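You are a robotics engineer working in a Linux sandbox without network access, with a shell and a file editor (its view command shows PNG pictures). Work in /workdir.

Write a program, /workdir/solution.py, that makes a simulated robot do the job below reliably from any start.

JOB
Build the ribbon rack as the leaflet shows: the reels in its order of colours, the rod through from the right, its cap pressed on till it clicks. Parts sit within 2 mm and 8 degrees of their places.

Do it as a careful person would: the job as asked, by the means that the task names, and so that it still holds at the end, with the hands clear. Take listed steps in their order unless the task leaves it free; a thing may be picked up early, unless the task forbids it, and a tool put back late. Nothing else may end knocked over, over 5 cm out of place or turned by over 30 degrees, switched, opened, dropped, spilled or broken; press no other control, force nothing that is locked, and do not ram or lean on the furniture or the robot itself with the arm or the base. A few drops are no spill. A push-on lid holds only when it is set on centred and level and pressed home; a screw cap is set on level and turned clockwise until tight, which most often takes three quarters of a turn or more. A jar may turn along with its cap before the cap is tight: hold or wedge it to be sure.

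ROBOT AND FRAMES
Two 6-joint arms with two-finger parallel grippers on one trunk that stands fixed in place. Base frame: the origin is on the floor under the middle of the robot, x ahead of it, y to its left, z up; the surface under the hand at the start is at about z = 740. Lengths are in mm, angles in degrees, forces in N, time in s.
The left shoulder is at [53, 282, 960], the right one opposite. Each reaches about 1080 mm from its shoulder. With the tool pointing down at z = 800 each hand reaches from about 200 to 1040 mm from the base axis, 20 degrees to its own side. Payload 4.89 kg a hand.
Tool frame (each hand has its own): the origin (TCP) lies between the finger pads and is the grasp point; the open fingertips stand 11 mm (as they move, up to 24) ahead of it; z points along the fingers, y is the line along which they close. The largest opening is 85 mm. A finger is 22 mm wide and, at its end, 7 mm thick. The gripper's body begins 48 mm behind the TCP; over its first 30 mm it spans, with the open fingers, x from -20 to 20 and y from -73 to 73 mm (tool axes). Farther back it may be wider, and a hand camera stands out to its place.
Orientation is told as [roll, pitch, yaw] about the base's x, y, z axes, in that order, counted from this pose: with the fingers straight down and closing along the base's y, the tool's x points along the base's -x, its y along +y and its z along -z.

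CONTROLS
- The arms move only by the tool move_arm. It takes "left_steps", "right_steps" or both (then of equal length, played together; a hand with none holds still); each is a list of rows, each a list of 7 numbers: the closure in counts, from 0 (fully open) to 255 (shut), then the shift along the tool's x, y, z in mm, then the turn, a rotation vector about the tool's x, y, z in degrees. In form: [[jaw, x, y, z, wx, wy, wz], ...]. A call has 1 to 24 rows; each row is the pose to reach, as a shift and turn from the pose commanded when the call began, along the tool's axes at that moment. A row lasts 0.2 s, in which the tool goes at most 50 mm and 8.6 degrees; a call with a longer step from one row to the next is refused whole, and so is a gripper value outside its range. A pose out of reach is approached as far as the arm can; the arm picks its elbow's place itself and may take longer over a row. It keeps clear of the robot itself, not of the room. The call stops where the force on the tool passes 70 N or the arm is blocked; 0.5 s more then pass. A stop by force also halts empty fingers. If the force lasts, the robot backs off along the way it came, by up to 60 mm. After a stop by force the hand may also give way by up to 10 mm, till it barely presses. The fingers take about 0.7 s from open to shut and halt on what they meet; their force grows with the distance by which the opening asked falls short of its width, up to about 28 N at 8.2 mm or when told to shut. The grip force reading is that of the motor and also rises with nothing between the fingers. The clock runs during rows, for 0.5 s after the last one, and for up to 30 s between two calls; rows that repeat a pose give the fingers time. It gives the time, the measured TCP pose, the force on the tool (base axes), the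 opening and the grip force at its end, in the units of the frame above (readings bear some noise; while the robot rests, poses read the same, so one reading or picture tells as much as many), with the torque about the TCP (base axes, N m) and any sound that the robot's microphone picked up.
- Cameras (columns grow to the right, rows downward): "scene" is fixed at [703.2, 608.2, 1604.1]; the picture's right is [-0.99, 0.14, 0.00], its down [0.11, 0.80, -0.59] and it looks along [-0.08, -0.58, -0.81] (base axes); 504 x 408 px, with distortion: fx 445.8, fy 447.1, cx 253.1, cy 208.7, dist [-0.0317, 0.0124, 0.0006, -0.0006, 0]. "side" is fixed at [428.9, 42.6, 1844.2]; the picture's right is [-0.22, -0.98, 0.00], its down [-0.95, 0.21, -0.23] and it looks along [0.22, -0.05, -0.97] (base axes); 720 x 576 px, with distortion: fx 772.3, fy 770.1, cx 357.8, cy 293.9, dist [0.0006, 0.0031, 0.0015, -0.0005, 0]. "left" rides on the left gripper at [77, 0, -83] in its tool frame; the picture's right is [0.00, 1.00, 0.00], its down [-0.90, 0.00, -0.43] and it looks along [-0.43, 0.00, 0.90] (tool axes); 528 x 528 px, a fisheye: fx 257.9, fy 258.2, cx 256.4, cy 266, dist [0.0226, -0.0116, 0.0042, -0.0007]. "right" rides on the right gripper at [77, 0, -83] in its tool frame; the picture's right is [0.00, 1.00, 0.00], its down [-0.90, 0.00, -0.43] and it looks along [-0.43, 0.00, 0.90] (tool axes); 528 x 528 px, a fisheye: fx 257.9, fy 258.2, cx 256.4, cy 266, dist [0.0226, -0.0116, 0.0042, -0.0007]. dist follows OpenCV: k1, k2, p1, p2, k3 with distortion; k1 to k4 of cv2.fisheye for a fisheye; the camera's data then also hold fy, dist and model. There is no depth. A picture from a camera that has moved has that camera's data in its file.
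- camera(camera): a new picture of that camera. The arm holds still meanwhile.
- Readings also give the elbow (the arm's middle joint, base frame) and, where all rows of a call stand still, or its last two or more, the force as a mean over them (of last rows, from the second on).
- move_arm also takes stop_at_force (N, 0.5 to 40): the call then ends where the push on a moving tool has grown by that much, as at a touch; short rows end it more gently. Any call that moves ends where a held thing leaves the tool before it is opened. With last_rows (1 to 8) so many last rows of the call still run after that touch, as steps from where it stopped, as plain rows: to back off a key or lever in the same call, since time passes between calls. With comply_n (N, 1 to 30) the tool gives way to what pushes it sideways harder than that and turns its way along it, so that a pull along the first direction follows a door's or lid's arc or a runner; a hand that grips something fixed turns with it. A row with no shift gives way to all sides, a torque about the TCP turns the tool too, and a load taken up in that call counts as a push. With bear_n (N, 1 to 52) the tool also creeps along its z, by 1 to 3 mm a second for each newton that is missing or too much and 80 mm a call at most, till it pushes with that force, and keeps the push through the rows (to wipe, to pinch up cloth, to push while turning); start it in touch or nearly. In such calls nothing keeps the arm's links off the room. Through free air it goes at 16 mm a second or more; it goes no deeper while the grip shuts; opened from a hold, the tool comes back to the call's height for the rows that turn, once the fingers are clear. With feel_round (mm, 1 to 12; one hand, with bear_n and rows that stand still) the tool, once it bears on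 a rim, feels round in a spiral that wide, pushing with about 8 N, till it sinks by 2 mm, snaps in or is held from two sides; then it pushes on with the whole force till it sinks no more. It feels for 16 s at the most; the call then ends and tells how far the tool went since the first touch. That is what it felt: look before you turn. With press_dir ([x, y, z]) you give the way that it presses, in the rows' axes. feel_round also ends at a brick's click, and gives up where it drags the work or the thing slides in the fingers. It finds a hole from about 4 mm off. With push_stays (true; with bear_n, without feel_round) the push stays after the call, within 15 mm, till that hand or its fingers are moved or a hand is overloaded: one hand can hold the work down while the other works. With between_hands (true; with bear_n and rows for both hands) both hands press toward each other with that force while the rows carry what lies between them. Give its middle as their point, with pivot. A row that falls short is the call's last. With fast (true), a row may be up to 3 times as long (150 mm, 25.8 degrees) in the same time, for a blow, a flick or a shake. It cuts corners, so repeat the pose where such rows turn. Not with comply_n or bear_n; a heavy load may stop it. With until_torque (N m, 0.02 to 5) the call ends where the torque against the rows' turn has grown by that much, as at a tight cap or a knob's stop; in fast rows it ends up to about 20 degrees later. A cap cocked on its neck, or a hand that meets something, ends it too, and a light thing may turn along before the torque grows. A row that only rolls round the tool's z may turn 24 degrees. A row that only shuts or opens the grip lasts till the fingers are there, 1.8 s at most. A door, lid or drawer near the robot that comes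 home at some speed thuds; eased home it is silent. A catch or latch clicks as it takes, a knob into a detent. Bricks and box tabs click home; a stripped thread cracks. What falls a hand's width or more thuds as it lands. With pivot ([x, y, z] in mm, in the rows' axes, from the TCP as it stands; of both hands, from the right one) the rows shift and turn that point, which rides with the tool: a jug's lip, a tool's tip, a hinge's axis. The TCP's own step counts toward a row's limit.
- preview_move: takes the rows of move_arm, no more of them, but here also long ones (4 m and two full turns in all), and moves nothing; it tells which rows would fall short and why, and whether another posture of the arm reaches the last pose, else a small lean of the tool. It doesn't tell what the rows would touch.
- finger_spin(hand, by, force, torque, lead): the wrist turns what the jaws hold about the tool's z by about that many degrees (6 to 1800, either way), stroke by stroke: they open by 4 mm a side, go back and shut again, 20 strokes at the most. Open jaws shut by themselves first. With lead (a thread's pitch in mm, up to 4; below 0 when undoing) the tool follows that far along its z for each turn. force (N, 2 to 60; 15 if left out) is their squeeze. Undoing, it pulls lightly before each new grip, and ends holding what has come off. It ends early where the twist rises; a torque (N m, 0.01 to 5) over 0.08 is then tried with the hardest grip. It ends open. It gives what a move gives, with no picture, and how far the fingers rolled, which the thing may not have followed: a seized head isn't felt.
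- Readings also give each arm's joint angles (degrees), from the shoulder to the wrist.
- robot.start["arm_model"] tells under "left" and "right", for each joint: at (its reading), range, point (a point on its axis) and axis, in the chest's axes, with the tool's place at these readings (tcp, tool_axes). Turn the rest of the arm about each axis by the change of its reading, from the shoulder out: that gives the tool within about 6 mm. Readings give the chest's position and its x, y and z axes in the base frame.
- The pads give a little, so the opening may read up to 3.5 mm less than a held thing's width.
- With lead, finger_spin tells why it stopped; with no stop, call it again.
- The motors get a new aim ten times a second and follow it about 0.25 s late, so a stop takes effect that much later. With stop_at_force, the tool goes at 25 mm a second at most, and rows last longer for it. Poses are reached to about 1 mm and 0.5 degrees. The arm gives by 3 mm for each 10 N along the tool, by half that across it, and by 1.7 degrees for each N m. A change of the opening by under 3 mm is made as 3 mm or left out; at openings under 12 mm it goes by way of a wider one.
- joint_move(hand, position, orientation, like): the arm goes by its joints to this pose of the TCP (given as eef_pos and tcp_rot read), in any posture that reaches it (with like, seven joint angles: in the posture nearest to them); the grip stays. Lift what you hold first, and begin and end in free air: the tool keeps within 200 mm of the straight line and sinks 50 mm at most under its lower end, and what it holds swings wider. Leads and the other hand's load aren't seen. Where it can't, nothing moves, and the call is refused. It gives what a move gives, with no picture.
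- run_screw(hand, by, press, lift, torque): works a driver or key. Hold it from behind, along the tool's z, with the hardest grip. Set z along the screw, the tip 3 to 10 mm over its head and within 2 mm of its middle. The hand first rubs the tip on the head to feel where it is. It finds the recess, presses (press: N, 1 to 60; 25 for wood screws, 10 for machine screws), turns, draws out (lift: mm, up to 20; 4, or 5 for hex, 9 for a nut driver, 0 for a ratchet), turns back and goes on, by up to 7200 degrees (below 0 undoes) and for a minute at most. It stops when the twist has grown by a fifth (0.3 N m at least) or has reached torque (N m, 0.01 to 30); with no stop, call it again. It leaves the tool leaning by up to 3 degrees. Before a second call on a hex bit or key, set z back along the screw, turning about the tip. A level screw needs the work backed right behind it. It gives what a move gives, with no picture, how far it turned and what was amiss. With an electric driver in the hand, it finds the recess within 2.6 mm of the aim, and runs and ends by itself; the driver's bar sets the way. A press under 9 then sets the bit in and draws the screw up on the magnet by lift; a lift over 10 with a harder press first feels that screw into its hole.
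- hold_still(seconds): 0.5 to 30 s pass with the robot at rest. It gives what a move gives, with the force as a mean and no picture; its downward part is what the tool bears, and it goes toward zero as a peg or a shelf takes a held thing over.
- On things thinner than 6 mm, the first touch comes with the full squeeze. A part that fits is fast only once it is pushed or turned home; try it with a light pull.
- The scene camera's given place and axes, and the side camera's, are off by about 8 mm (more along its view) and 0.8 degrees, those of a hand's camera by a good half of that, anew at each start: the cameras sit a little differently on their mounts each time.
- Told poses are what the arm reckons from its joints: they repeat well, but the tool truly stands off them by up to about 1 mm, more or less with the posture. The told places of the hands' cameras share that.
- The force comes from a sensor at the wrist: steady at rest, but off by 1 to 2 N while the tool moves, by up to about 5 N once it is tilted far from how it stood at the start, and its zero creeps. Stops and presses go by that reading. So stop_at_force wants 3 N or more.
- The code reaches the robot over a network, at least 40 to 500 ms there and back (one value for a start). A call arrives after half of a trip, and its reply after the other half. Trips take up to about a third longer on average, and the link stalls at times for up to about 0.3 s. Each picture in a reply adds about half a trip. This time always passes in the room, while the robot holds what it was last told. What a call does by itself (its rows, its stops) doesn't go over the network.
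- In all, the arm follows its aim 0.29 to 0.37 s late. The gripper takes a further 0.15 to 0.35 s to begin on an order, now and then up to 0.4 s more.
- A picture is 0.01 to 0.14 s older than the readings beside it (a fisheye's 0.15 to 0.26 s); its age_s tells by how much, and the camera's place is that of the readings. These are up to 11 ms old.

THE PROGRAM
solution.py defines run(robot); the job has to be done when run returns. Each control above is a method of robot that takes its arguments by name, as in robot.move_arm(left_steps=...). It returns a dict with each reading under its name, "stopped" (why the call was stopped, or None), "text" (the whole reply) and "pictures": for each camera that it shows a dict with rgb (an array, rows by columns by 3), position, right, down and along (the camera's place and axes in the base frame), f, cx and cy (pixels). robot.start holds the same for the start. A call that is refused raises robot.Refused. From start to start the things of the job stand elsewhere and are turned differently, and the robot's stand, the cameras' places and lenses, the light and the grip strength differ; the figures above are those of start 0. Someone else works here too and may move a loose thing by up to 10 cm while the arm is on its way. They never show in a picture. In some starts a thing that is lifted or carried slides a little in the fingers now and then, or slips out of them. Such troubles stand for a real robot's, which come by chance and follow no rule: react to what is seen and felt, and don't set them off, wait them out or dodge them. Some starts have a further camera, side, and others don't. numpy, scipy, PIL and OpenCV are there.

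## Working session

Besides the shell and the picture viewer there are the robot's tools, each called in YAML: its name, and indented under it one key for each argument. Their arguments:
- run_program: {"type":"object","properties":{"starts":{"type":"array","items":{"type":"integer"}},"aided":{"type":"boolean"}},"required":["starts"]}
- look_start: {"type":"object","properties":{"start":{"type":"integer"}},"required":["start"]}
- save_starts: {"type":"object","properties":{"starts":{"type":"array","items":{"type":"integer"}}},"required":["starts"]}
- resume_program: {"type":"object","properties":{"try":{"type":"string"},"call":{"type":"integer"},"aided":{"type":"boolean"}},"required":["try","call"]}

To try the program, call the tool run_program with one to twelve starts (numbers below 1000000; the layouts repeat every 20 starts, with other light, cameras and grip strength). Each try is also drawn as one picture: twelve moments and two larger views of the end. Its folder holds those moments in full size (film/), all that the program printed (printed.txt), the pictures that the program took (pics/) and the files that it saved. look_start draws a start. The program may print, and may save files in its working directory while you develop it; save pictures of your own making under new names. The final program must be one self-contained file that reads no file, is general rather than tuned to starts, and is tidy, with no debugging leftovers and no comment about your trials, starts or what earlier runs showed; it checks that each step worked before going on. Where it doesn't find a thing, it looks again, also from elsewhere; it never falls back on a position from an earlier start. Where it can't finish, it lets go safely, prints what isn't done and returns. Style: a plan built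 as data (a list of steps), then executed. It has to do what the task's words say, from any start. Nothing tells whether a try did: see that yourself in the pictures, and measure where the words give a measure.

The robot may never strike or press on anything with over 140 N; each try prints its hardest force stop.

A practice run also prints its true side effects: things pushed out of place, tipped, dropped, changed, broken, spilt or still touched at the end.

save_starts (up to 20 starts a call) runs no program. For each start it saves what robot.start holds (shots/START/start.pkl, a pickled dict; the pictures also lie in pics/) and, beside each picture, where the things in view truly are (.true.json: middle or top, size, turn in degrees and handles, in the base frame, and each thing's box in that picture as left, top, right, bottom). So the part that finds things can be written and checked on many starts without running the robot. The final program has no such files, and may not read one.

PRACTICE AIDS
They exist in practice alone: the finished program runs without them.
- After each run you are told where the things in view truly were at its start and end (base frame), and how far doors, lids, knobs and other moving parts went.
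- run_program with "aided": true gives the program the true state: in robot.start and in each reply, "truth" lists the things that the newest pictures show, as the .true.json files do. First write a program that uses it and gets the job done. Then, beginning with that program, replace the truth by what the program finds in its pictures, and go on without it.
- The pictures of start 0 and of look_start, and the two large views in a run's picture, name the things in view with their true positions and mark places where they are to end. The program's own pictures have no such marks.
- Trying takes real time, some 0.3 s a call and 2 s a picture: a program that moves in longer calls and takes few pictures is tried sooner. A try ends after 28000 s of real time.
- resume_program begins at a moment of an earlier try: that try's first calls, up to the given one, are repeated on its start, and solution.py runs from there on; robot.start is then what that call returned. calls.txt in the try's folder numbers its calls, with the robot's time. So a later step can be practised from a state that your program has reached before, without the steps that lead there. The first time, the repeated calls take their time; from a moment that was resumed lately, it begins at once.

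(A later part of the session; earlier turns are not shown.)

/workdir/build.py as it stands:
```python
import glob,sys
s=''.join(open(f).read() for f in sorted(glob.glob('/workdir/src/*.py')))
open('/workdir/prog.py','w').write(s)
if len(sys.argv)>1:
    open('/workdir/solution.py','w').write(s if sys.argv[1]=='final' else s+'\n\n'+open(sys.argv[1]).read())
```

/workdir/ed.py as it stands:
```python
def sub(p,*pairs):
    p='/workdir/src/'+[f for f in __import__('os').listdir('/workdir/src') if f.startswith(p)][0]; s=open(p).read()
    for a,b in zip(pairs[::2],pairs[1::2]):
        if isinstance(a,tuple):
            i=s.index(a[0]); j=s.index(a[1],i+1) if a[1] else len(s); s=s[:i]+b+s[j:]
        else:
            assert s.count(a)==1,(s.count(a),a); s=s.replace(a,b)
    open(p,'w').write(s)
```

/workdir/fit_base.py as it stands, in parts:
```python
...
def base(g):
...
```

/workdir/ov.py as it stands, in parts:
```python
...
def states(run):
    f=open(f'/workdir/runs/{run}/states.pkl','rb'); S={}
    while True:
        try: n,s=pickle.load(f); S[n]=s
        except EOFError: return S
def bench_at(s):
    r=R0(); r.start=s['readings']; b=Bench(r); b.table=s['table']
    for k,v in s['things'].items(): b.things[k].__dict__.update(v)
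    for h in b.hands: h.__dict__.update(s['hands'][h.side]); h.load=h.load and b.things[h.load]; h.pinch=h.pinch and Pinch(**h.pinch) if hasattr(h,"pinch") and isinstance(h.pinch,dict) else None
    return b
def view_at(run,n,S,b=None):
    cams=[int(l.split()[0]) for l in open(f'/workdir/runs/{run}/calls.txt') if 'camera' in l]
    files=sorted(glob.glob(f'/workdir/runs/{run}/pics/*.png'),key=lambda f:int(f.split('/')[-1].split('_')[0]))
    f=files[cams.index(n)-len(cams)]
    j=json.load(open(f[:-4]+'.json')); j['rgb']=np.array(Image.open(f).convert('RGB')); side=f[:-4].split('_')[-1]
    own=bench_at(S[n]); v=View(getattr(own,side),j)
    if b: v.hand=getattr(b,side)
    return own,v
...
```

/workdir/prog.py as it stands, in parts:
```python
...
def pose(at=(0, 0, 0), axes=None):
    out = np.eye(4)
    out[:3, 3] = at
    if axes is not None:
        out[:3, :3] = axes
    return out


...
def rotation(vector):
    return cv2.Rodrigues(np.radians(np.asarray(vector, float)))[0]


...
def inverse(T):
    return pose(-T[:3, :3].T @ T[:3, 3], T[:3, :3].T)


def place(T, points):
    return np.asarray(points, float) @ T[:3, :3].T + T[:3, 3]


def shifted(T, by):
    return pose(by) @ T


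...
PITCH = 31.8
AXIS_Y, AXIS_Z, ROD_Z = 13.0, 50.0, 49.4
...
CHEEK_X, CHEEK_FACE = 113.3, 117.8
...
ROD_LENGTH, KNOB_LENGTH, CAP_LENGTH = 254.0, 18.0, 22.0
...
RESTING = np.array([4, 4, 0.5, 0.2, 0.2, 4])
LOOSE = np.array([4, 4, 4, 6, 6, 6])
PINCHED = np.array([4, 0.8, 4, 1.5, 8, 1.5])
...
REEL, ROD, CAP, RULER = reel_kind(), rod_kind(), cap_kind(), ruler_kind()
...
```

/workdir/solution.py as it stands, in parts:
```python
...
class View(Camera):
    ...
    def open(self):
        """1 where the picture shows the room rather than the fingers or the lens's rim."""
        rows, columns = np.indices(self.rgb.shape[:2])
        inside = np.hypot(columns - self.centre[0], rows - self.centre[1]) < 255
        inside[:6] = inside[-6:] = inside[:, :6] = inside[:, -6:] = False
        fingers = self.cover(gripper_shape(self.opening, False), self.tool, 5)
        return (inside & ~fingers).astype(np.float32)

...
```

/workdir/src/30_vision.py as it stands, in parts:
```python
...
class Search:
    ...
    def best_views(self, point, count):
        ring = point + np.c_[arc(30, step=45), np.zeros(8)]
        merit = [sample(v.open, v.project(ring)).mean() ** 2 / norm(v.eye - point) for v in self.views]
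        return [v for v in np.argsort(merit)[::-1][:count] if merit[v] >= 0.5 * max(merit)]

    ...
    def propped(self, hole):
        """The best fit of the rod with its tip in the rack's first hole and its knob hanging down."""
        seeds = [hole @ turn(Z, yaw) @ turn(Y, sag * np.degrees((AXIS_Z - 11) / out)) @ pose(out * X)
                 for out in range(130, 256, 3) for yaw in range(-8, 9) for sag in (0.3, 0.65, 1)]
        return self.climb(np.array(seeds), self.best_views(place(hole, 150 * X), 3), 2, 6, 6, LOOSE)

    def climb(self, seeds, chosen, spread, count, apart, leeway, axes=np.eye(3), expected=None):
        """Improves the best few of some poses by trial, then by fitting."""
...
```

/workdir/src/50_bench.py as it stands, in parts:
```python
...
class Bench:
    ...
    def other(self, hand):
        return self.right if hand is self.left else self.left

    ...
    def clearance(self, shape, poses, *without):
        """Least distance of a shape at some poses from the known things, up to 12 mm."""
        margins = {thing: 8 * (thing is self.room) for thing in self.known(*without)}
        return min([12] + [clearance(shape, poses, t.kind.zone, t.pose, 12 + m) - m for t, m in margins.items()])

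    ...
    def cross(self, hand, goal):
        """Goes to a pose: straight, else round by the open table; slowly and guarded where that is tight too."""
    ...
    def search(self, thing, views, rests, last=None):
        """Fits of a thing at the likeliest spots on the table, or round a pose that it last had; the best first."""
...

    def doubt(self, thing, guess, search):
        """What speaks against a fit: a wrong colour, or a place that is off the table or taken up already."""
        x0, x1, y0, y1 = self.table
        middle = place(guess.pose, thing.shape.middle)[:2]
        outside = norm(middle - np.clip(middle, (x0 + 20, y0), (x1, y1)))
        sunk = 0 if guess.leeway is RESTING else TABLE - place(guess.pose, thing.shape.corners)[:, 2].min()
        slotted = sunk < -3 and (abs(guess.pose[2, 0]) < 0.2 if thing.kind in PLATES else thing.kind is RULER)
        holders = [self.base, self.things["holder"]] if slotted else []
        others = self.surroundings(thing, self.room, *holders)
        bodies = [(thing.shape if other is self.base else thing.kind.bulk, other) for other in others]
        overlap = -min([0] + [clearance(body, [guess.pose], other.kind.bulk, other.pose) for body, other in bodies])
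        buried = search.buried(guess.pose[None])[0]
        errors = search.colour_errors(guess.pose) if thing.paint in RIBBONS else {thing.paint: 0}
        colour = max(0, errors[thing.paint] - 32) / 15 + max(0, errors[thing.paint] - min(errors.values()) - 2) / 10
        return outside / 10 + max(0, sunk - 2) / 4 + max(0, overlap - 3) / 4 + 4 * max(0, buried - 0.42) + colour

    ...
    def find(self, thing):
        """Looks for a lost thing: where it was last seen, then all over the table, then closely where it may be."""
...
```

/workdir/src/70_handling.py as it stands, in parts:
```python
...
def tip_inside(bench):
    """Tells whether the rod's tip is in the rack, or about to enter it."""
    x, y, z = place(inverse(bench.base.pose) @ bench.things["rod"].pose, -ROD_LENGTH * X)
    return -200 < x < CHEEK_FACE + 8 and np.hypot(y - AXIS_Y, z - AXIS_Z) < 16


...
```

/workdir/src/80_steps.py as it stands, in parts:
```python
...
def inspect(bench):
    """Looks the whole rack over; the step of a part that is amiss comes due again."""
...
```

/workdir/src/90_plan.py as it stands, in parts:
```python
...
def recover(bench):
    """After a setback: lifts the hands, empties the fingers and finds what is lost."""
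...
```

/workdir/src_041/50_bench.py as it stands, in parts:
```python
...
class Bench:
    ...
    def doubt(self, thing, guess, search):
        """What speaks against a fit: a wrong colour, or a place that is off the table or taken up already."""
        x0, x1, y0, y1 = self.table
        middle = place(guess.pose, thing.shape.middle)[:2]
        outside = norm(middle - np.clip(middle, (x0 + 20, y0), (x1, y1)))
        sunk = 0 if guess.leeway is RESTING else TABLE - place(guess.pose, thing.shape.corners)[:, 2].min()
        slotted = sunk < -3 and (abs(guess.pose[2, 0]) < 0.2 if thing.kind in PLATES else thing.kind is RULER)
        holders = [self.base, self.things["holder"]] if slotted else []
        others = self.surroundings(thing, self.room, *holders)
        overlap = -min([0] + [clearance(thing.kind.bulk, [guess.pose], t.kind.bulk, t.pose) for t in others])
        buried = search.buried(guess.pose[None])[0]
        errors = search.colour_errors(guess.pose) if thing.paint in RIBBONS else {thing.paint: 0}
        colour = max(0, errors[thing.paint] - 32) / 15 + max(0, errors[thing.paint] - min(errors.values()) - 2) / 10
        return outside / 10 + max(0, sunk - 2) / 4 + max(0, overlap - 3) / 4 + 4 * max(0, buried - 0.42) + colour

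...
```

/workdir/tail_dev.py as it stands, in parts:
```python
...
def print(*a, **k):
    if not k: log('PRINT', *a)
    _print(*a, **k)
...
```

```bash
cd /workdir && export OMP_NUM_THREADS=1 OPENBLAS_NUM_THREADS=1 && python3 - <<'EOF'
from ed import sub
sub('70','''    rod, axis = hand.load, bench.base.pose[:3, 0]
    if rod and rod.kind is ROD and tip_inside(bench):
        hole, swing = place(bench.base.pose, (CHEEK_X, AXIS_Y, ROD_Z)), np.degrees(np.cross(rod.pose[:3, 0], axis))
        level = pose(hole, rotation(swing)) @ shifted(hand.tool, -hole)
''','''    rod = hand.load
    if rod and rod.kind is ROD and tip_inside(bench):
        hole, axis = place(bench.base.pose, (CHEEK_X, AXIS_Y, ROD_Z)), bench.base.pose[:3, 0]
        level = pose(hole, rotation(np.degrees(np.cross(rod.pose[:3, 0], axis)))) @ shifted(hand.tool, -hole)
''')
EOF
python3 build.py && cat > t_prop.py <<'EOF'
from ov import *
for run,n,more in (('041_start152',354,[356,358]),('041_start156',381,[384,386]),('041_start153',343,[345,347]),('041_start154',327,[329,331])):
    S=states(run); b=bench_at(S[n]); t=b.things['rod']
    for calls in ([n],[n,more[0]]):
        V=[view_at(run,c,S,b)[1] for c in calls]; t0=time.process_time()
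        G=b.search(t,V,t.kind.rests,t.pose)
        print(run,calls,f'cpu{time.process_time()-t0:.1f}')
        for g in G[:3]:
            r=inverse(b.base.pose)@g.pose; print(f'   m{g.merit:.2f} q{g.quality:.2f}', 'REST' if g.leeway is RESTING else 'loose', 'knob',r[:3,3].round(1),'at cheek',place(r,X*(CHEEK_X-r[0,3])/r[0,0]).round(1),'tip',place(r,-254*X).round(1))
EOF
python3 t_prop.py
```

```text
041_start152 [354] cpu3.0
   m1.70 q0.71 loose knob [365.2  12.8  18. ] at cheek [113.3  14.7  32.8] tip [111.6  14.7  32.9]
   m1.48 q0.70 REST knob [365.7  12.9  20.1] at cheek [113.3  14.6  20. ] tip [111.7  14.6  20. ]
   m1.10 q0.74 loose knob [366.2  12.6  13.1] at cheek [113.3  15.1   2.9] tip [112.4  15.1   2.8]
041_start152 [354, 356] cpu4.5
   m1.77 q0.80 loose knob [366.1  12.1  14.6] at cheek [113.3  13.   50. ] tip [114.5  13.   49.8]
   m1.48 q0.70 REST knob [365.7  12.9  20.1] at cheek [113.3  14.6  20. ] tip [111.7  14.6  20. ]
   m1.07 q0.70 loose knob [366.2  12.6  14.3] at cheek [113.3  15.2   3.6] tip [112.4  15.2   3.5]
041_start156 [381] cpu2.2
   m1.59 q0.68 loose knob [357.1  13.3  17.1] at cheek [113.3  13.7  41.5] tip [104.4  13.7  42.4]
   m1.33 q0.60 REST knob [357.8  13.1  20. ] at cheek [113.3  14.2  20.1] tip [103.8  14.3  20.1]
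   m0.79 q0.43 loose knob [152.7  13.4  50.3] at cheek [113.3  13.3  50. ] tip [-101.3   12.6   48.4]
041_start156 [381, 384] cpu4.2
   m1.67 q0.75 loose knob [357.3  13.2  15.1] at cheek [113.3  13.2  38.2] tip [104.4  13.2  39. ]
   m1.33 q0.60 REST knob [357.8  13.1  20. ] at cheek [113.3  14.2  20.1] tip [103.8  14.3  20.1]
   m0.80 q0.68 loose knob [358.5  13.3  11.9] at cheek [113.3  14.    0.9] tip [104.7  14.1   0.5]
041_start153 [343] cpu2.4
   m1.67 q0.65 loose knob [353.   13.9  17.8] at cheek [113.3  13.6  35.7] tip [99.7 13.6 36.7]
   m1.51 q0.62 REST knob [353.7  14.   20.7] at cheek [113.3  12.8  20.5] tip [99.7 12.7 20.4]
   m0.66 q0.39 loose knob [130.9  12.7  48.6] at cheek [113.3  12.8  48.7] tip [-123.1   13.3   50.3]
041_start153 [343, 345] cpu4.0
   m1.62 q0.66 loose knob [353.   13.5  15.6] at cheek [113.3  13.8  41.8] tip [100.5  13.8  43.2]
   m1.60 q0.63 loose knob [353.3  13.4  12.2] at cheek [113.3  14.3  32.2] tip [100.1  14.3  33.3]
   m1.53 q0.64 REST knob [353.8  14.   20.7] at cheek [113.3  12.8  20.5] tip [99.8 12.7 20.4]
041_start154 [327] cpu2.7
   m1.79 q0.74 loose knob [351.5  13.3  17.3] at cheek [113.3  12.4  28. ] tip [97.8 12.4 28.7]
   m0.81 q0.44 loose knob [315.2  14.8  49.4] at cheek [113.3  12.5  49.4] tip [61.3 11.9 49.4]
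   m0.42 q0.32 REST knob [225.3  13.   20.6] at cheek [113.3  12.7  20.4] tip [479.3  13.4  20.9]
041_start154 [327, 329] cpu5.1
   m1.73 q0.74 loose knob [351.5  13.1  15.2] at cheek [113.3  12.   28.8] tip [98.  11.9 29.7]
   m0.87 q0.46 loose knob [135.9  13.5  49.4] at cheek [113.3  13.4  49.4] tip [-118.1   12.5   49.5]
   m0.67 q0.74 loose knob [352.3  13.   12.3] at cheek [113.3  10.7  -1.5] tip [98.8 10.5 -2.3]
```

```bash
cd /workdir && export OMP_NUM_THREADS=1 OPENBLAS_NUM_THREADS=1 && python3 - <<'EOF'
from ed import sub
sub('30','''for sag in (0.3, 0.65, 1)]
        return self.climb(np.array(seeds), self.best_views(place(hole, 150 * X), 3), 2, 6, 6, LOOSE)''','''for sag in (0.3, 0.65, 1)
                 if sag == 1 or out < ROD_LENGTH - PITCH]
        return self.climb(np.array(seeds), self.best_views(place(hole, 150 * X), 3), 2, 6, 6, PROPPED)''')
sub('20','''LOOSE = np.array''','''PROPPED = np.array([4, 4, 0.5, 0.3, 0.3, 3])
LOOSE = np.array''')
sub('50','''        bodies = [(thing.shape if other is self.base else thing.kind.bulk, other) for other in others]
        overlap = -min([0] + [clearance(body, [guess.pose], other.kind.bulk, other.pose) for body, other in bodies])
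''','''        overlap = -min([0] + [clearance(thing.kind.bulk, [guess.pose], t.kind.bulk, t.pose) for t in others])
        if thing.kind is ROD:
            x, y, z = self.rod_tip(guess.pose)
            overlap += 8 * (abs(x) < CHEEK_FACE and abs(y) < 24 and z < -6)
''','''    def doubt(self, thing,''','''    def rod_tip(self, at):
        """Where the rod's tip is at a pose, from the middle of the row of holes."""
        return place(inverse(self.base.pose) @ at, -ROD_LENGTH * X) - (0, AXIS_Y, AXIS_Z)

    def doubt(self, thing,''')
sub('70','''    x, y, z = place(inverse(bench.base.pose) @ bench.things["rod"].pose, -ROD_LENGTH * X)
    return -200 < x < CHEEK_FACE + 8 and np.hypot(y - AXIS_Y, z - AXIS_Z) < 16''','''    x, y, z = bench.rod_tip(bench.things["rod"].pose)
    return -200 < x < CHEEK_FACE + 8 and np.hypot(y, z) < 16''')
EOF
python3 build.py && python3 t_prop.py; grep -n "camera\|move_arm" runs/041_start154/calls.txt | sed -n 316,324p | cut -c1-120
```

```text
041_start152 [354] cpu2.9
   m1.41 q0.67 loose knob [365.6  12.6  10.6] at cheek [113.3  14.7  51.2] tip [114.9  14.7  50.9]
   m0.64 q0.38 loose knob [294.7  13.2  49.5] at cheek [113.3  13.7  49.4] tip [40.7 13.8 49.4]
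   m0.54 q0.74 loose knob [366.2  12.6  13.1] at cheek [113.3  15.1   2.9] tip [112.4  15.1   2.8]
041_start152 [354, 356] cpu4.4
   m1.59 q0.76 loose knob [369.8  12.1  10.8] at cheek [113.3  13.   50.4] tip [118.8  13.   49.6]
   m0.52 q0.34 loose knob [126.2  14.3  49.9] at cheek [113.3  14.2  49.9] tip [-127.8   11.6   48.8]
   m0.52 q0.72 REST knob [366.1  12.6  11.1] at cheek [113.3  15.2   3.9] tip [112.2  15.2   3.9]
041_start156 [381] cpu2.1
   m1.35 q0.67 loose knob [357.2  13.5  10.6] at cheek [113.3  13.7  48.9] tip [106.3  13.7  50. ]
   m0.79 q0.43 loose knob [152.7  13.4  50.3] at cheek [113.3  13.3  50. ] tip [-101.3   12.6   48.4]
   m0.59 q0.42 REST knob [231.2  20.8  20.1] at cheek [113.3  -4.2  20.1] tip [-17.3 -31.8  20.2]
041_start156 [381, 384] cpu4.2
   m1.44 q0.67 loose knob [357.3  13.2  11. ] at cheek [113.3  13.2  48.8] tip [106.3  13.2  49.8]
   m0.70 q0.40 loose knob [133.4  12.6  49. ] at cheek [113.3  12.7  49. ] tip [-120.6   13.4   49.9]
   m0.44 q0.68 REST knob [358.2  13.5  11.1] at cheek [113.3  14.1   4.3] tip [104.3  14.1   4.1]
041_start153 [343] cpu2.5
   m1.14 q0.59 loose knob [352.8  13.7  10.6] at cheek [113.3  14.1  50.2] tip [102.2  14.1  52. ]
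   m0.66 q0.39 loose knob [130.9  12.7  48.6] at cheek [113.3  12.8  48.7] tip [-123.1   13.3   50.3]
   m0.53 q0.70 REST knob [353.7  13.7  11.8] at cheek [113.3  11.9   4.7] tip [99.8 11.8  4.4]
041_start153 [343, 345] cpu4.2
   m1.30 q0.61 loose knob [353.   13.5  11.2] at cheek [113.3  13.5  48.8] tip [102.1  13.5  50.6]
   m0.66 q0.39 loose knob [121.2  13.5  49. ] at cheek [113.3  13.4  49.1] tip [-132.8   12.5   49.8]
   m0.55 q0.72 REST knob [353.7  13.7  11.8] at cheek [113.3  11.9   4.8] tip [99.8 11.8  4.4]
041_start154 [327] cpu2.7
   m1.32 q0.73 loose knob [351.1  13.1  10.6] at cheek [113.3  13.1  49.3] tip [100.4  13.1  51.4]
   m0.81 q0.44 loose knob [315.2  14.8  49.4] at cheek [113.3  12.5  49.4] tip [61.3 11.9 49.4]
   m0.57 q0.71 REST knob [352.2  13.3  11.8] at cheek [113.3  11.4   4.8] tip [98.3 11.3  4.4]
041_start154 [327, 329] cpu5.1
   m1.35 q0.67 loose knob [351.2  13.   11.2] at cheek [113.3  12.9  48.8] tip [100.3  12.8  50.8]
   m0.87 q0.46 loose knob [135.9  13.5  49.4] at cheek [113.3  13.4  49.4] tip [-118.1   12.5   49.5]
   m0.57 q0.71 REST knob [352.2  13.3  11.8] at cheek [113.3  11.4   4.8] tip [98.3 11.3  4.4]
316:316 806.4 s move_arm
317:317 806.6 s camera
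318:318 806.8 s camera
319:319 810.1 s move_arm
320:320 812.6 s move_arm
321:321 812.8 s camera
322:322 817.9 s move_arm
323:323 819.2 s move_arm
324:324 821.1 s move_arm
```

```bash
cd /workdir && export OMP_NUM_THREADS=1 OPENBLAS_NUM_THREADS=1 && cat > cfg.json <<'EOF'
{"153":{"resume":{"try":"041_start153","call":323},"drops":{"rod":[1,21,20]}},
 "154":{"resume":{"try":"041_start154","call":306},"drops":{"rod":[1,29,28]}},
 "152":{"resume":{"try":"041_start152","call":334},"drops":{"rod":[1,36,35]}},
 "156":{"resume":{"try":"041_start156","call":353},"drops":{"rod":[1,46,45]}}}
EOF
python3 build.py tail_dev.py && python3 -c "import ast;ast.parse(open('solution.py').read())" && awk 'length>120' src/*.py | wc -l
```

```text
0
```

resume_program:
  try: "041_start154"
  call: 306

```text
start 154: the program ran to its end; ended at 2208 s after 742 calls; force stops 0; side effects: none; picture: runs/042_start154/film.png
truly, at the start (base frame, mm): rack base middle [614.0, -79.0, 758.0], turned 179.0 degrees; end cheek middle [662.0, 245.0, 784.0], turned -63.0 degrees; divider middle [561.0, 245.0, 778.0], turned -63.0 degrees; divider middle [581.0, 204.0, 778.0], turned -63.0 degrees; divider middle [622.0, 122.0, 778.0], turned -63.0 degrees; divider middle [641.0, 286.0, 778.0], turned -63.0 degrees; divider middle [682.0, 204.0, 778.0], turned -63.0 degrees; divider middle [703.0, 162.0, 778.0], turned -63.0 degrees; end cheek middle [602.0, 163.0, 784.0], turned -63.0 degrees; ribbon reel middle [712.0, -441.0, 751.0], turned 158.0 degrees; ribbon reel middle [818.0, -279.0, 751.0], turned -157.0 degrees; ribbon reel middle [593.0, -592.0, 751.0], turned 78.0 degrees; ribbon reel middle [650.0, -216.0, 751.0], turned 145.0 degrees; ribbon reel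 middle [824.0, -580.0, 751.0], turned 143.0 degrees; ribbon reel middle [852.0, -370.0, 751.0], turned -63.0 degrees; ribbon reel middle [476.0, -316.0, 751.0], turned -9.0 degrees
truly, at the end (base frame, mm): rack base middle [686.0, -45.0, 758.0], turned -89.0 degrees; end cheek middle [617.0, -184.0, 779.0], turned -69.0 degrees; divider middle [699.0, -91.0, 781.0], turned -89.0 degrees; divider middle [699.0, -61.0, 781.0], turned -89.0 degrees; divider middle [697.0, 34.0, 781.0], turned -89.0 degrees; divider middle [513.0, -19.0, 742.0], turned 83.0 degrees; divider middle [698.0, -29.0, 781.0], turned -89.0 degrees; divider middle [698.0, 3.0, 781.0], turned -90.0 degrees; end cheek middle [697.0, 68.0, 787.0], turned -90.0 degrees; ribbon reel middle [697.0, 51.0, 790.0], turned -179.0 degrees; ribbon reel middle [698.0, 18.0, 790.0], turned -179.0 degrees; ribbon reel middle [698.0, -14.0, 789.0], turned 1.0 degrees; ribbon reel middle [699.0, -43.0, 790.0], turned 1.0 degrees; ribbon reel middle [699.0, -76.0, 789.0], turned 1.0 degrees; ribbon reel middle [699.0, -105.0, 789.0], turned 1.0 degrees; ribbon reel middle [540.0, -59.0, 766.0], turned 30.0 degrees
rod: the rod has left the right hand
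rod: the rod could not be gripped
rod: the pink reel does not sit in its place
pink reel: the pink reel is not where it was
pink reel: the pink reel does not show in the fingers
pink reel: the pink reel is not where it was
pink reel: the base is not where it was
pink reel: the pink reel is not where it was
pink reel: the pink reel is not where it was
pink reel: the pink reel could not be gripped
pink reel: the pink reel does not go into its seat
pink reel: the pink reel does not go into its seat
pink reel: the pink reel does not go into its seat
pink reel: the pink reel does not go into its seat
pink reel: the pink reel does not go into its seat
pink reel: the pink reel does not go into its seat
pink reel: the pink reel does not go into its seat
pink reel: the pink reel does not go into its seat
not done: pink reel, rod, cap, ruler, centring rod and reels, the last check
```

```bash
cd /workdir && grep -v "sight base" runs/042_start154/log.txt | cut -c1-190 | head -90
```

```text
[306 0s] STEP rod cpu 1
[311 791s]   in_rack left cheek 2 q0.86 n82 [-0.1  0.2  0. ]
[311 791s]   in_rack divider 1 2 q0.95 n77 [ 0.2 -0.1 -0. ]
[311 791s]   in_rack divider 2 2 q0.89 n73 [ 0.3  0.1 -0. ]
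[311 791s]   in_rack red reel 2 q0.90 n117 [-0.1  0.1  0.2]
[311 791s]   in_rack orange reel 2 q0.84 n109 [0.4 0.  0.1]
[315 799s]   in_rack divider 3 2 q0.92 n47 [ 0.  -0.1 -0. ]
[315 799s]   in_rack divider 4 2 q0.97 n78 [ 0.5  0.2 -0. ]
[315 799s]   in_rack yellow reel 2 q0.83 n103 [ 0.7 -0.2 -0.1]
[315 799s]   in_rack green reel 2 q0.84 n117 [-1.4  0.  -0.1]
[315 799s]   in_rack blue reel 2 q0.86 n95 [ 1.8 -0.  -0.2]
[321 816s]   in_rack right cheek 2 q0.98 n102 [-0.   0.1 -0.1]
[321 816s]   in_rack divider 5 2 q0.94 n95 [-0.4  0.2 -0. ]
[321 816s]   in_rack divider 6 2 q0.84 n70 [-0.5  0.1  0. ]
[321 816s]   in_rack purple reel 2 q0.84 n109 [ 1.  -0.   0.1]
[321 816s]   in_rack pink reel 2 q0.77 n103 [-0.3 -0.1  0. ]
[321 816s]   grip rod w8+18 right c1.7 t0/0 s88
[323 826s]   sight rod m1.56 q0.58 n61 moved[-1.1 -0.1 -0.1] 0.2deg cpu0.2 
[325 830s]   sight rod m1.24 q0.68 n51 moved[ 0.6 -1.6  0. ] 0.1deg cpu0.2 
[327 834s]   fingers right 0 -> 7.7
[327 834s]   unthread [[0.97, 0.25, -0.0], [147.35, 163.77, 19.47]]
[334 847s]   held rod m1.09 q0.64 n135 moved[ 0.  -0.6 -0.1] 0.0deg cpu0.5  w 7.7
[340 862s]   ! practice drop [] ('right', array([ 701.4, -304. ,  803. ]), array([-1.1, -0.2, -0.6]))
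[340 862s] PRINT rod: the rod has left the right hand
[345 875s]   in_rack rod 1 q0.39 n17 [ 7.2  0.  -0. ]
[345 875s]   search rod 1 views rests 1.34[ 701. -369.  751.] 0.66[ 699. -170.  789.] 0.42[ 701. -370.  751.]
[347 882s]   in_rack rod 2 q0.43 n19 [ 7.1  0.  -0. ]
[347 882s]   search rod 2 views rests 1.66[ 701. -369.  753.] 1.46[ 701. -369.  751.] 0.80[ 699. -170.  789.]
[347 882s]   find rod True 
[347 882s] STEP rod cpu 22
[347 882s]   grip rod w8+18 right c1.4 t4/4 s88
[350 899s]   sight rod m1.67 q0.73 n76 moved[-0.9  1.4 -9. ] 5.3deg cpu0.2 
[350 899s]   grip rod w8+18 right c1.4 t3/0 s88
[352 904s]   sight rod m1.71 q0.78 n80 moved[-0.1 -0.   0.1] 0.1deg cpu0.2 
[354 908s]   sight rod m1.17 q0.52 n45 moved[  1.1   3.3 -14. ] 5.4deg cpu0.2 
[355 910s]   grip rod w8+18 right c1.4 t3/0 s88
[357 916s]   sight rod m1.69 q0.63 n64 moved[-0.1 -8.3 -0.4] 1.1deg cpu0.2 
[357 916s]   grip rod w8+18 right c1.4 t1/0 s88
[359 921s]   sight rod m1.69 q0.71 n72 moved[-1.8 -0.3  0.6] 0.9deg cpu0.2 
[361 924s]   sight rod m1.30 q0.71 n55 moved[-0.4  4.3  4.3] 0.5deg cpu0.2 
[362 926s] PRINT rod: the rod could not be gripped
[364 930s] STEP rod cpu 35
[369 943s]   in_rack left cheek 2 q0.89 n90 [-0.2  0.2 -0. ]
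[369 943s]   in_rack divider 1 2 q0.93 n75 [ 0.2 -0.1 -0. ]
[369 943s]   in_rack divider 2 2 q0.90 n70 [-0.2  0.  -0.1]
[369 943s]   in_rack red reel 2 q0.89 n117 [-0.1  0.   0.2]
[369 943s]   in_rack orange reel 2 q0.84 n109 [ 0.3 -0.   0.1]
[373 951s]   in_rack divider 3 2 q0.86 n69 [-0.1 -0.1  0. ]
[373 951s]   in_rack divider 4 2 q0.97 n78 [ 0.3  0.1 -0. ]
[373 951s]   in_rack yellow reel 2 q0.81 n101 [0.5 0.1 0. ]
[373 951s]   in_rack green reel 2 q0.76 n106 [-1.5 -0.1  0. ]
[373 951s]   in_rack blue reel 2 q0.90 n103 [-0.1 -0.1 -0.1]
[378 967s]   in_rack right cheek 2 q0.72 n87 [2.  0.2 0. ]
[378 967s]   in_rack divider 5 2 q0.84 n86 [-0.5  0.  -0. ]
[378 967s]   in_rack divider 6 2 q0.83 n39 [ 1.7  0.2 -0. ]
[378 967s]   in_rack purple reel 2 q0.83 n129 [-0.3  0.4  0.3]
[378 967s]   in_rack pink reel 2 q0.53 n70 [4.7 0.2 0.3]
[382 975s]   in_rack pink reel 2 q0.55 n73 [4.5 0.3 0.2]
[382 975s] PRINT rod: the pink reel does not sit in its place
[386 982s]   in_rack pink reel 1 q0.58 n42 [ 4.7 -0.1  0. ]
[386 982s]   search pink reel 1 views rests 1.24[ 700. -144.  791.] 1.18[ 700. -145.  790.] 1.15[ 700. -144.  792.]
[388 988s]   in_rack pink reel 2 q0.49 n64 [ 0.9 -0.   0. ]
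[388 988s]   search pink reel 2 views rests 1.19[ 700. -144.  792.] 1.19[ 700. -144.  792.] 0.98[ 700. -142.  790.]
[388 988s]   in_rack pink reel 2 q0.49 n64 [ 0.9 -0.   0. ]
[388 988s]   search pink reel 2 views free 1.17[ 700. -144.  792.] 1.16[ 700. -144.  792.] 0.98[ 700. -142.  790.]
[388 988s]   find pink reel True 
[388 988s] STEP pink reel cpu 52
[392 1005s]   in_rack pink reel 2 q0.50 n65 [4.6 0.2 0.2]
[394 1009s]   in_rack pink reel 1 q0.63 n44 [4.8 0.1 0. ]
[394 1009s]   search pink reel 1 views rests 1.32[ 700. -144.  793.] 1.32[ 700. -144.  793.] 1.23[ 699. -145.  790.]
[396 1015s]   in_rack pink reel 2 q0.57 n73 [4.5 0.1 0.1]
[396 1015s]   search pink reel 2 views rests 1.24[ 700. -144.  793.] 1.23[ 700. -144.  793.] 1.17[ 699. -145.  790.]
[396 1015s]   in_rack pink reel 2 q0.57 n73 [4.5 0.1 0.1]
[396 1015s]   search pink reel 2 views free 1.24[ 700. -144.  793.] 1.23[ 700. -144.  793.] 1.17[ 699. -145.  790.]
[396 1015s]   find pink reel True 
[396 1015s]   grip pink reel w54+18 right c0.6 t8/0 s0
[398 1027s]   sight pink reel m0.70 q0.53 n32 moved[-0.4  9.7  2.1] 15.7deg cpu0.2 
[398 1027s] PRINT pink reel: the pink reel is not where it was
[402 1036s]   in_rack pink reel 1 q0.64 n45 [ 4.5  0.1 -0. ]
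[402 1036s]   search pink reel 1 views rests 1.30[ 700. -144.  791.] 1.27[ 700. -144.  794.] 1.24[ 700. -145.  790.]
[404 1043s]   in_rack pink reel 2 q0.52 n69 [4.2 0.1 0. ]
[404 1043s]   search pink reel 2 views rests 1.18[ 700. -144.  792.] 1.16[ 700. -144.  793.] 1.07[ 700. -145.  790.]
[404 1043s]   in_rack pink reel 2 q0.52 n69 [4.2 0.1 0. ]
[404 1043s]   search pink reel 2 views free 1.16[ 700. -144.  793.] 1.15[ 700. -144.  792.] 1.07[ 700. -145.  790.]
[404 1043s]   find pink reel True 
[404 1043s] STEP pink reel cpu 74
[408 1058s]   in_rack pink reel 2 q0.51 n67 [4.8 0.1 0.2]
[410 1062s]   in_rack pink reel 1 q0.53 n37 [4.7 0.  0. ]
[410 1062s]   search pink reel 1 views rests 1.26[ 700. -144.  792.] 1.23[ 700. -144.  792.] 1.09[ 699. -145.  790.]
[412 1069s]   in_rack pink reel 2 q0.53 n66 [ 4.3 -0.   0.1]
```

```bash
cd /workdir && export OMP_NUM_THREADS=1 OPENBLAS_NUM_THREADS=1 && grep "PRINT" runs/042_start154/log.txt | cut -c1-100 | sed -n 4,14p; grep camera runs/042_start154/calls.txt | awk '$1>374 && $1<600 {printf $1" "}'; python3 mx.py 042_start154:347:rod 042_start154:376:"pink reel" 042_start154:378:"pink reel" -h130
```

```text
[398 1027s] PRINT pink reel: the pink reel is not where it was
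[420 1096s] PRINT pink reel: the pink reel does not show in the fingers
[428 1109s] PRINT pink reel: the pink reel is not where it was
[443 1147s] PRINT pink reel: the base is not where it was
[451 1159s] PRINT pink reel: the pink reel is not where it was
[471 1234s] PRINT pink reel: the pink reel is not where it was
[485 1273s] PRINT pink reel: the pink reel could not be gripped
[549 1379s] PRINT pink reel: the pink reel does not go into its seat
[615 1489s] PRINT pink reel: the pink reel does not go into its seat
[685 1602s] PRINT pink reel: the pink reel does not go into its seat
[755 1717s] PRINT pink reel: the pink reel does not go into its seat
376 378 380 382 386 388 390 392 394 396 398 402 404 406 408 410 412 415 417 420 424 428 432 434 436 438 441 443 447 451 455 457 459 461 463 465 467 469 471 475 477 479 481 483 485 489 491 494 496 500 504 508 510 514 516 520 522 526 528 532 534 538 540 544 546 553 557 559 561 564 568 572 576 578 582 586 588 592 594 598 
```

View /workdir/runs/042_start154/film.png

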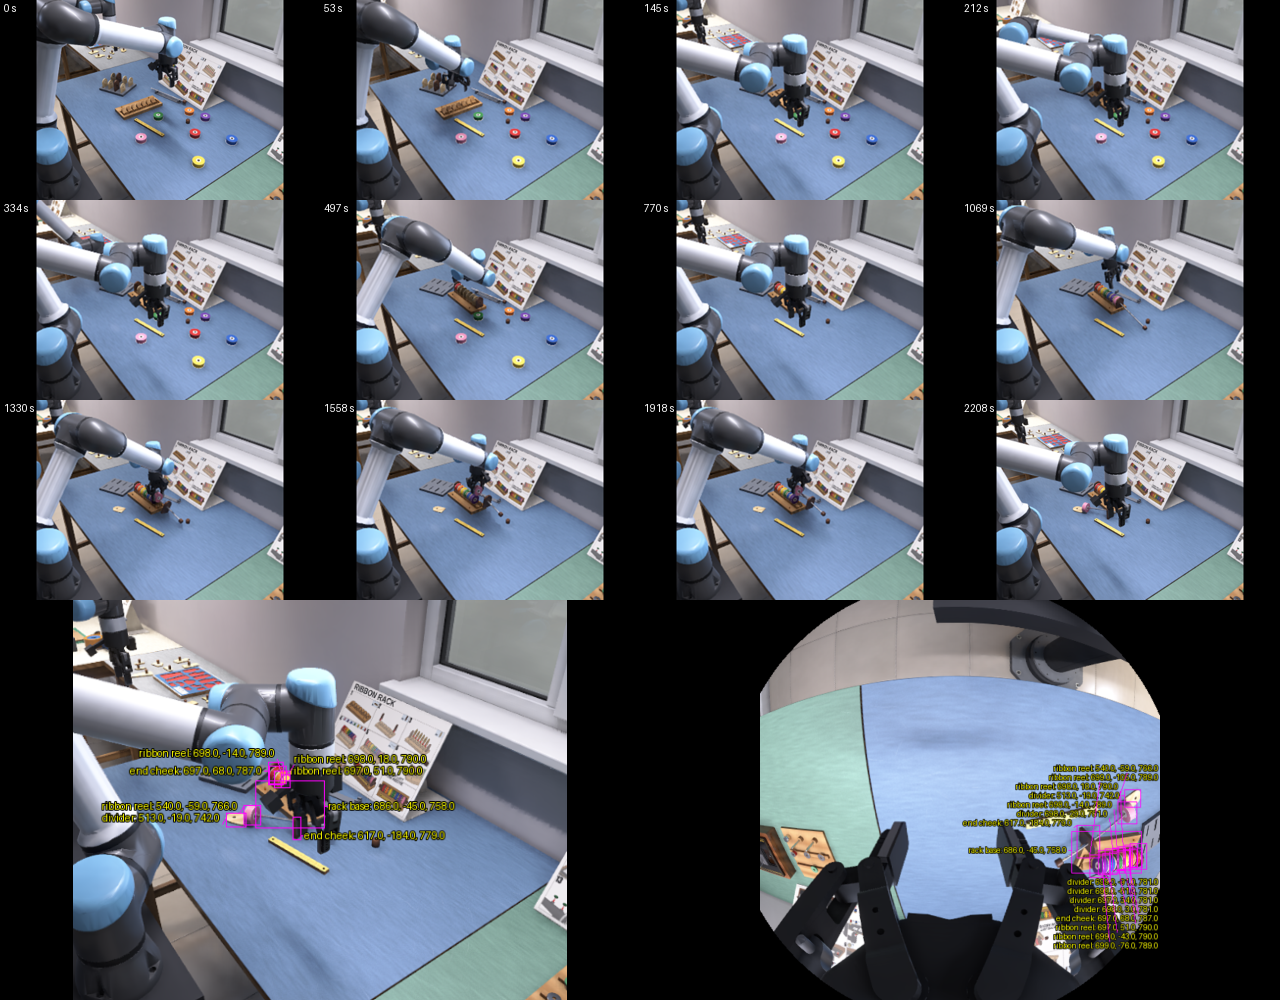

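```bash
cd /workdir && export OMP_NUM_THREADS=1 OPENBLAS_NUM_THREADS=1 && python3 - <<'EOF'
from ed import sub
sub('50','''        if thing.kind is ROD:
            x, y, z = self.rod_tip(guess.pose)
            overlap += 8 * (abs(x) < CHEEK_FACE and abs(y) < 24 and z < -6)
''','''        if thing.kind is ROD and self.tip_inside(guess.pose):
            overlap += 8 * (norm(place(inverse(guess.pose), self.first_hole)[1:]) > 3.5)
''',('    def rod_tip(self, at):','    def doubt(self'),'''    @property
    def first_hole(self):
        return place(self.base.pose, (CHEEK_X, AXIS_Y, ROD_Z))

    def tip_inside(self, at=None):
        """Tells whether the rod's tip is between the cheeks, where it has no way in but through the holes."""
        rod = inverse(self.base.pose) @ (self.things["rod"].pose if at is None else at)
        x, y, z = place(rod, -ROD_LENGTH * X)
        return -160 < x < CHEEK_FACE + 4 and abs(y - AXIS_Y) < 16 and z < AXIS_Z + 22 and rod[0, 0] > 0.9

''','''        """Records where a thing is; what sits in the base goes with the base."""
        thing.pose, thing.leeway = at, leeway
''','''        """Records where a thing is; what sits in the base goes with it. The rod's height hardly shows: it is kept."""
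        thing.pose, thing.leeway = at, PROPPED if thing.kind is ROD else leeway
''')
sub('70',('def tip_inside(bench):','def unthread'),'','''tip_inside(bench):
        hole, axis = place(bench.base.pose, (CHEEK_X, AXIS_Y, ROD_Z)), bench.base.pose[:3, 0]''','''bench.tip_inside():
        hole, axis = bench.first_hole, bench.base.pose[:3, 0]''')
sub('80','''        if tip_inside(bench):
''','''        if bench.tip_inside():
''','''and tip_inside(bench):''','''and bench.tip_inside():''')
EOF
python3 build.py && sed -i "s/for run,n,more in (/for run,n,more in (('042_start154',345,[347]),/; s/for g in G\[:3\]/for g in G[:2]/" t_prop.py && python3 t_prop.py
```

```text
042_start154 [345] cpu2.9
   m1.34 q0.61 loose knob [323.6  13.8  10.7] at cheek [113.3  15.7  49.4] tip [73.8 16.  56.6]
   m1.01 q0.33 REST knob [324.2  13.   10.7] at cheek [113.3  -3.2   5.2] tip [71.1 -6.4  4.1]
042_start154 [345, 347] cpu5.0
   m1.46 q0.72 loose knob [323.4  14.   10.7] at cheek [113.3  15.7  49.3] tip [73.6 16.1 56.6]
   m0.80 q0.43 loose knob [124.9  13.2  48.6] at cheek [113.3  13.2  48.6] tip [-129.1   12.8   50.3]
041_start152 [354] cpu2.7
   m1.41 q0.67 loose knob [365.6  12.6  10.6] at cheek [113.3  14.7  51.2] tip [114.9  14.7  50.9]
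   m0.64 q0.38 loose knob [294.7  13.2  49.5] at cheek [113.3  13.7  49.4] tip [40.7 13.8 49.4]
041_start152 [354, 356] cpu4.2
   m1.59 q0.76 loose knob [369.8  12.1  10.8] at cheek [113.3  13.   50.4] tip [118.8  13.   49.6]
   m0.52 q0.34 loose knob [126.2  14.3  49.9] at cheek [113.3  14.2  49.9] tip [-127.8   11.6   48.8]
041_start156 [381] cpu1.9
   m1.35 q0.67 loose knob [357.2  13.5  10.6] at cheek [113.3  13.7  48.9] tip [106.3  13.7  50. ]
   m0.79 q0.43 loose knob [152.7  13.4  50.3] at cheek [113.3  13.3  50. ] tip [-101.3   12.6   48.4]
041_start156 [381, 384] cpu3.6
   m1.44 q0.67 loose knob [357.3  13.2  11. ] at cheek [113.3  13.2  48.8] tip [106.3  13.2  49.8]
   m0.70 q0.40 loose knob [133.4  12.6  49. ] at cheek [113.3  12.7  49. ] tip [-120.6   13.4   49.9]
041_start153 [343] cpu2.2
   m1.14 q0.59 loose knob [352.8  13.7  10.6] at cheek [113.3  14.1  50.2] tip [102.2  14.1  52. ]
   m0.66 q0.39 loose knob [130.9  12.7  48.6] at cheek [113.3  12.8  48.7] tip [-123.1   13.3   50.3]
041_start153 [343, 345] cpu3.9
   m1.30 q0.61 loose knob [353.   13.5  11.2] at cheek [113.3  13.5  48.8] tip [102.1  13.5  50.6]
   m0.66 q0.39 loose knob [121.2  13.5  49. ] at cheek [113.3  13.4  49.1] tip [-132.8   12.5   49.8]
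041_start154 [327] cpu2.6
   m1.32 q0.73 loose knob [351.1  13.1  10.6] at cheek [113.3  13.1  49.3] tip [100.4  13.1  51.4]
   m0.81 q0.44 loose knob [315.2  14.8  49.4] at cheek [113.3  12.5  49.4] tip [61.3 11.9 49.4]
041_start154 [327, 329] cpu4.5
   m1.35 q0.67 loose knob [351.2  13.   11.2] at cheek [113.3  12.9  48.8] tip [100.3  12.8  50.8]
   m0.87 q0.46 loose knob [135.9  13.5  49.4] at cheek [113.3  13.4  49.4] tip [-118.1   12.5   49.5]
```

```bash
cd /workdir && export OMP_NUM_THREADS=1 OPENBLAS_NUM_THREADS=1 && python3 - <<'EOF'
from ed import sub
sub('90','''def recover(bench):
    """After a setback: lifts the hands, empties the fingers and finds what is lost."""''','''def recover(bench, setbacks):
    """Lifts the hands, empties the fingers and finds what is lost; now and then looks the rack over, too."""''',
'''                bench.find(thing)
''','''                bench.find(thing)
        if setbacks % 5 == 4 and not bench.tip_inside():
            inspect(bench)
''','''recover(bench)
            carry''','''recover(bench, setbacks[due[0].title])
            carry''')
EOF
python3 build.py tail_dev.py && awk 'length>120' src/*.py
```

```text
(no output)
```

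resume_program:
  try: "041_start154"
  call: 306

```text
start 154: the program ran to its end; ended at 1322 s after 219 calls; force stops 0; side effects: none; picture: runs/043_start154/film.png
truly, at the start (base frame, mm): rack base middle [614.0, -79.0, 758.0], turned 179.0 degrees; end cheek middle [662.0, 245.0, 784.0], turned -63.0 degrees; divider middle [561.0, 245.0, 778.0], turned -63.0 degrees; divider middle [581.0, 204.0, 778.0], turned -63.0 degrees; divider middle [622.0, 122.0, 778.0], turned -63.0 degrees; divider middle [641.0, 286.0, 778.0], turned -63.0 degrees; divider middle [682.0, 204.0, 778.0], turned -63.0 degrees; divider middle [703.0, 162.0, 778.0], turned -63.0 degrees; end cheek middle [602.0, 163.0, 784.0], turned -63.0 degrees; ribbon reel middle [712.0, -441.0, 751.0], turned 158.0 degrees; ribbon reel middle [818.0, -279.0, 751.0], turned -157.0 degrees; ribbon reel middle [593.0, -592.0, 751.0], turned 78.0 degrees; ribbon reel middle [650.0, -216.0, 751.0], turned 145.0 degrees; ribbon reel middle [824.0, -580.0, 751.0], turned 143.0 degrees; ribbon reel middle [852.0, -370.0, 751.0], turned -63.0 degrees; ribbon reel middle [476.0, -316.0, 751.0], turned -9.0 degrees
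truly, at the end (base frame, mm): rack base middle [685.0, -45.0, 758.0], turned -89.0 degrees; end cheek middle [699.0, -158.0, 787.0], turned -89.0 degrees; divider middle [698.0, -93.0, 781.0], turned -89.0 degrees; divider middle [698.0, -61.0, 781.0], turned -89.0 degrees; divider middle [697.0, 34.0, 781.0], turned -90.0 degrees; divider middle [699.0, -124.0, 781.0], turned -89.0 degrees; divider middle [698.0, -29.0, 781.0], turned -89.0 degrees; divider middle [698.0, 2.0, 781.0], turned -90.0 degrees; end cheek middle [697.0, 68.0, 787.0], turned -90.0 degrees; ribbon reel middle [697.0, 50.0, 790.0], turned -179.0 degrees; ribbon reel middle [697.0, 18.0, 790.0], turned -179.0 degrees; ribbon reel middle [698.0, -14.0, 789.0], turned 1.0 degrees; ribbon reel middle [698.0, -45.0, 790.0], turned 1.0 degrees; ribbon reel middle [698.0, -77.0, 789.0], turned 1.0 degrees; ribbon reel middle [699.0, -110.0, 790.0], turned 1.0 degrees; ribbon reel middle [699.0, -141.0, 790.0], turned 1.0 degrees
rod: the rod has left the right hand
the rack is built
```

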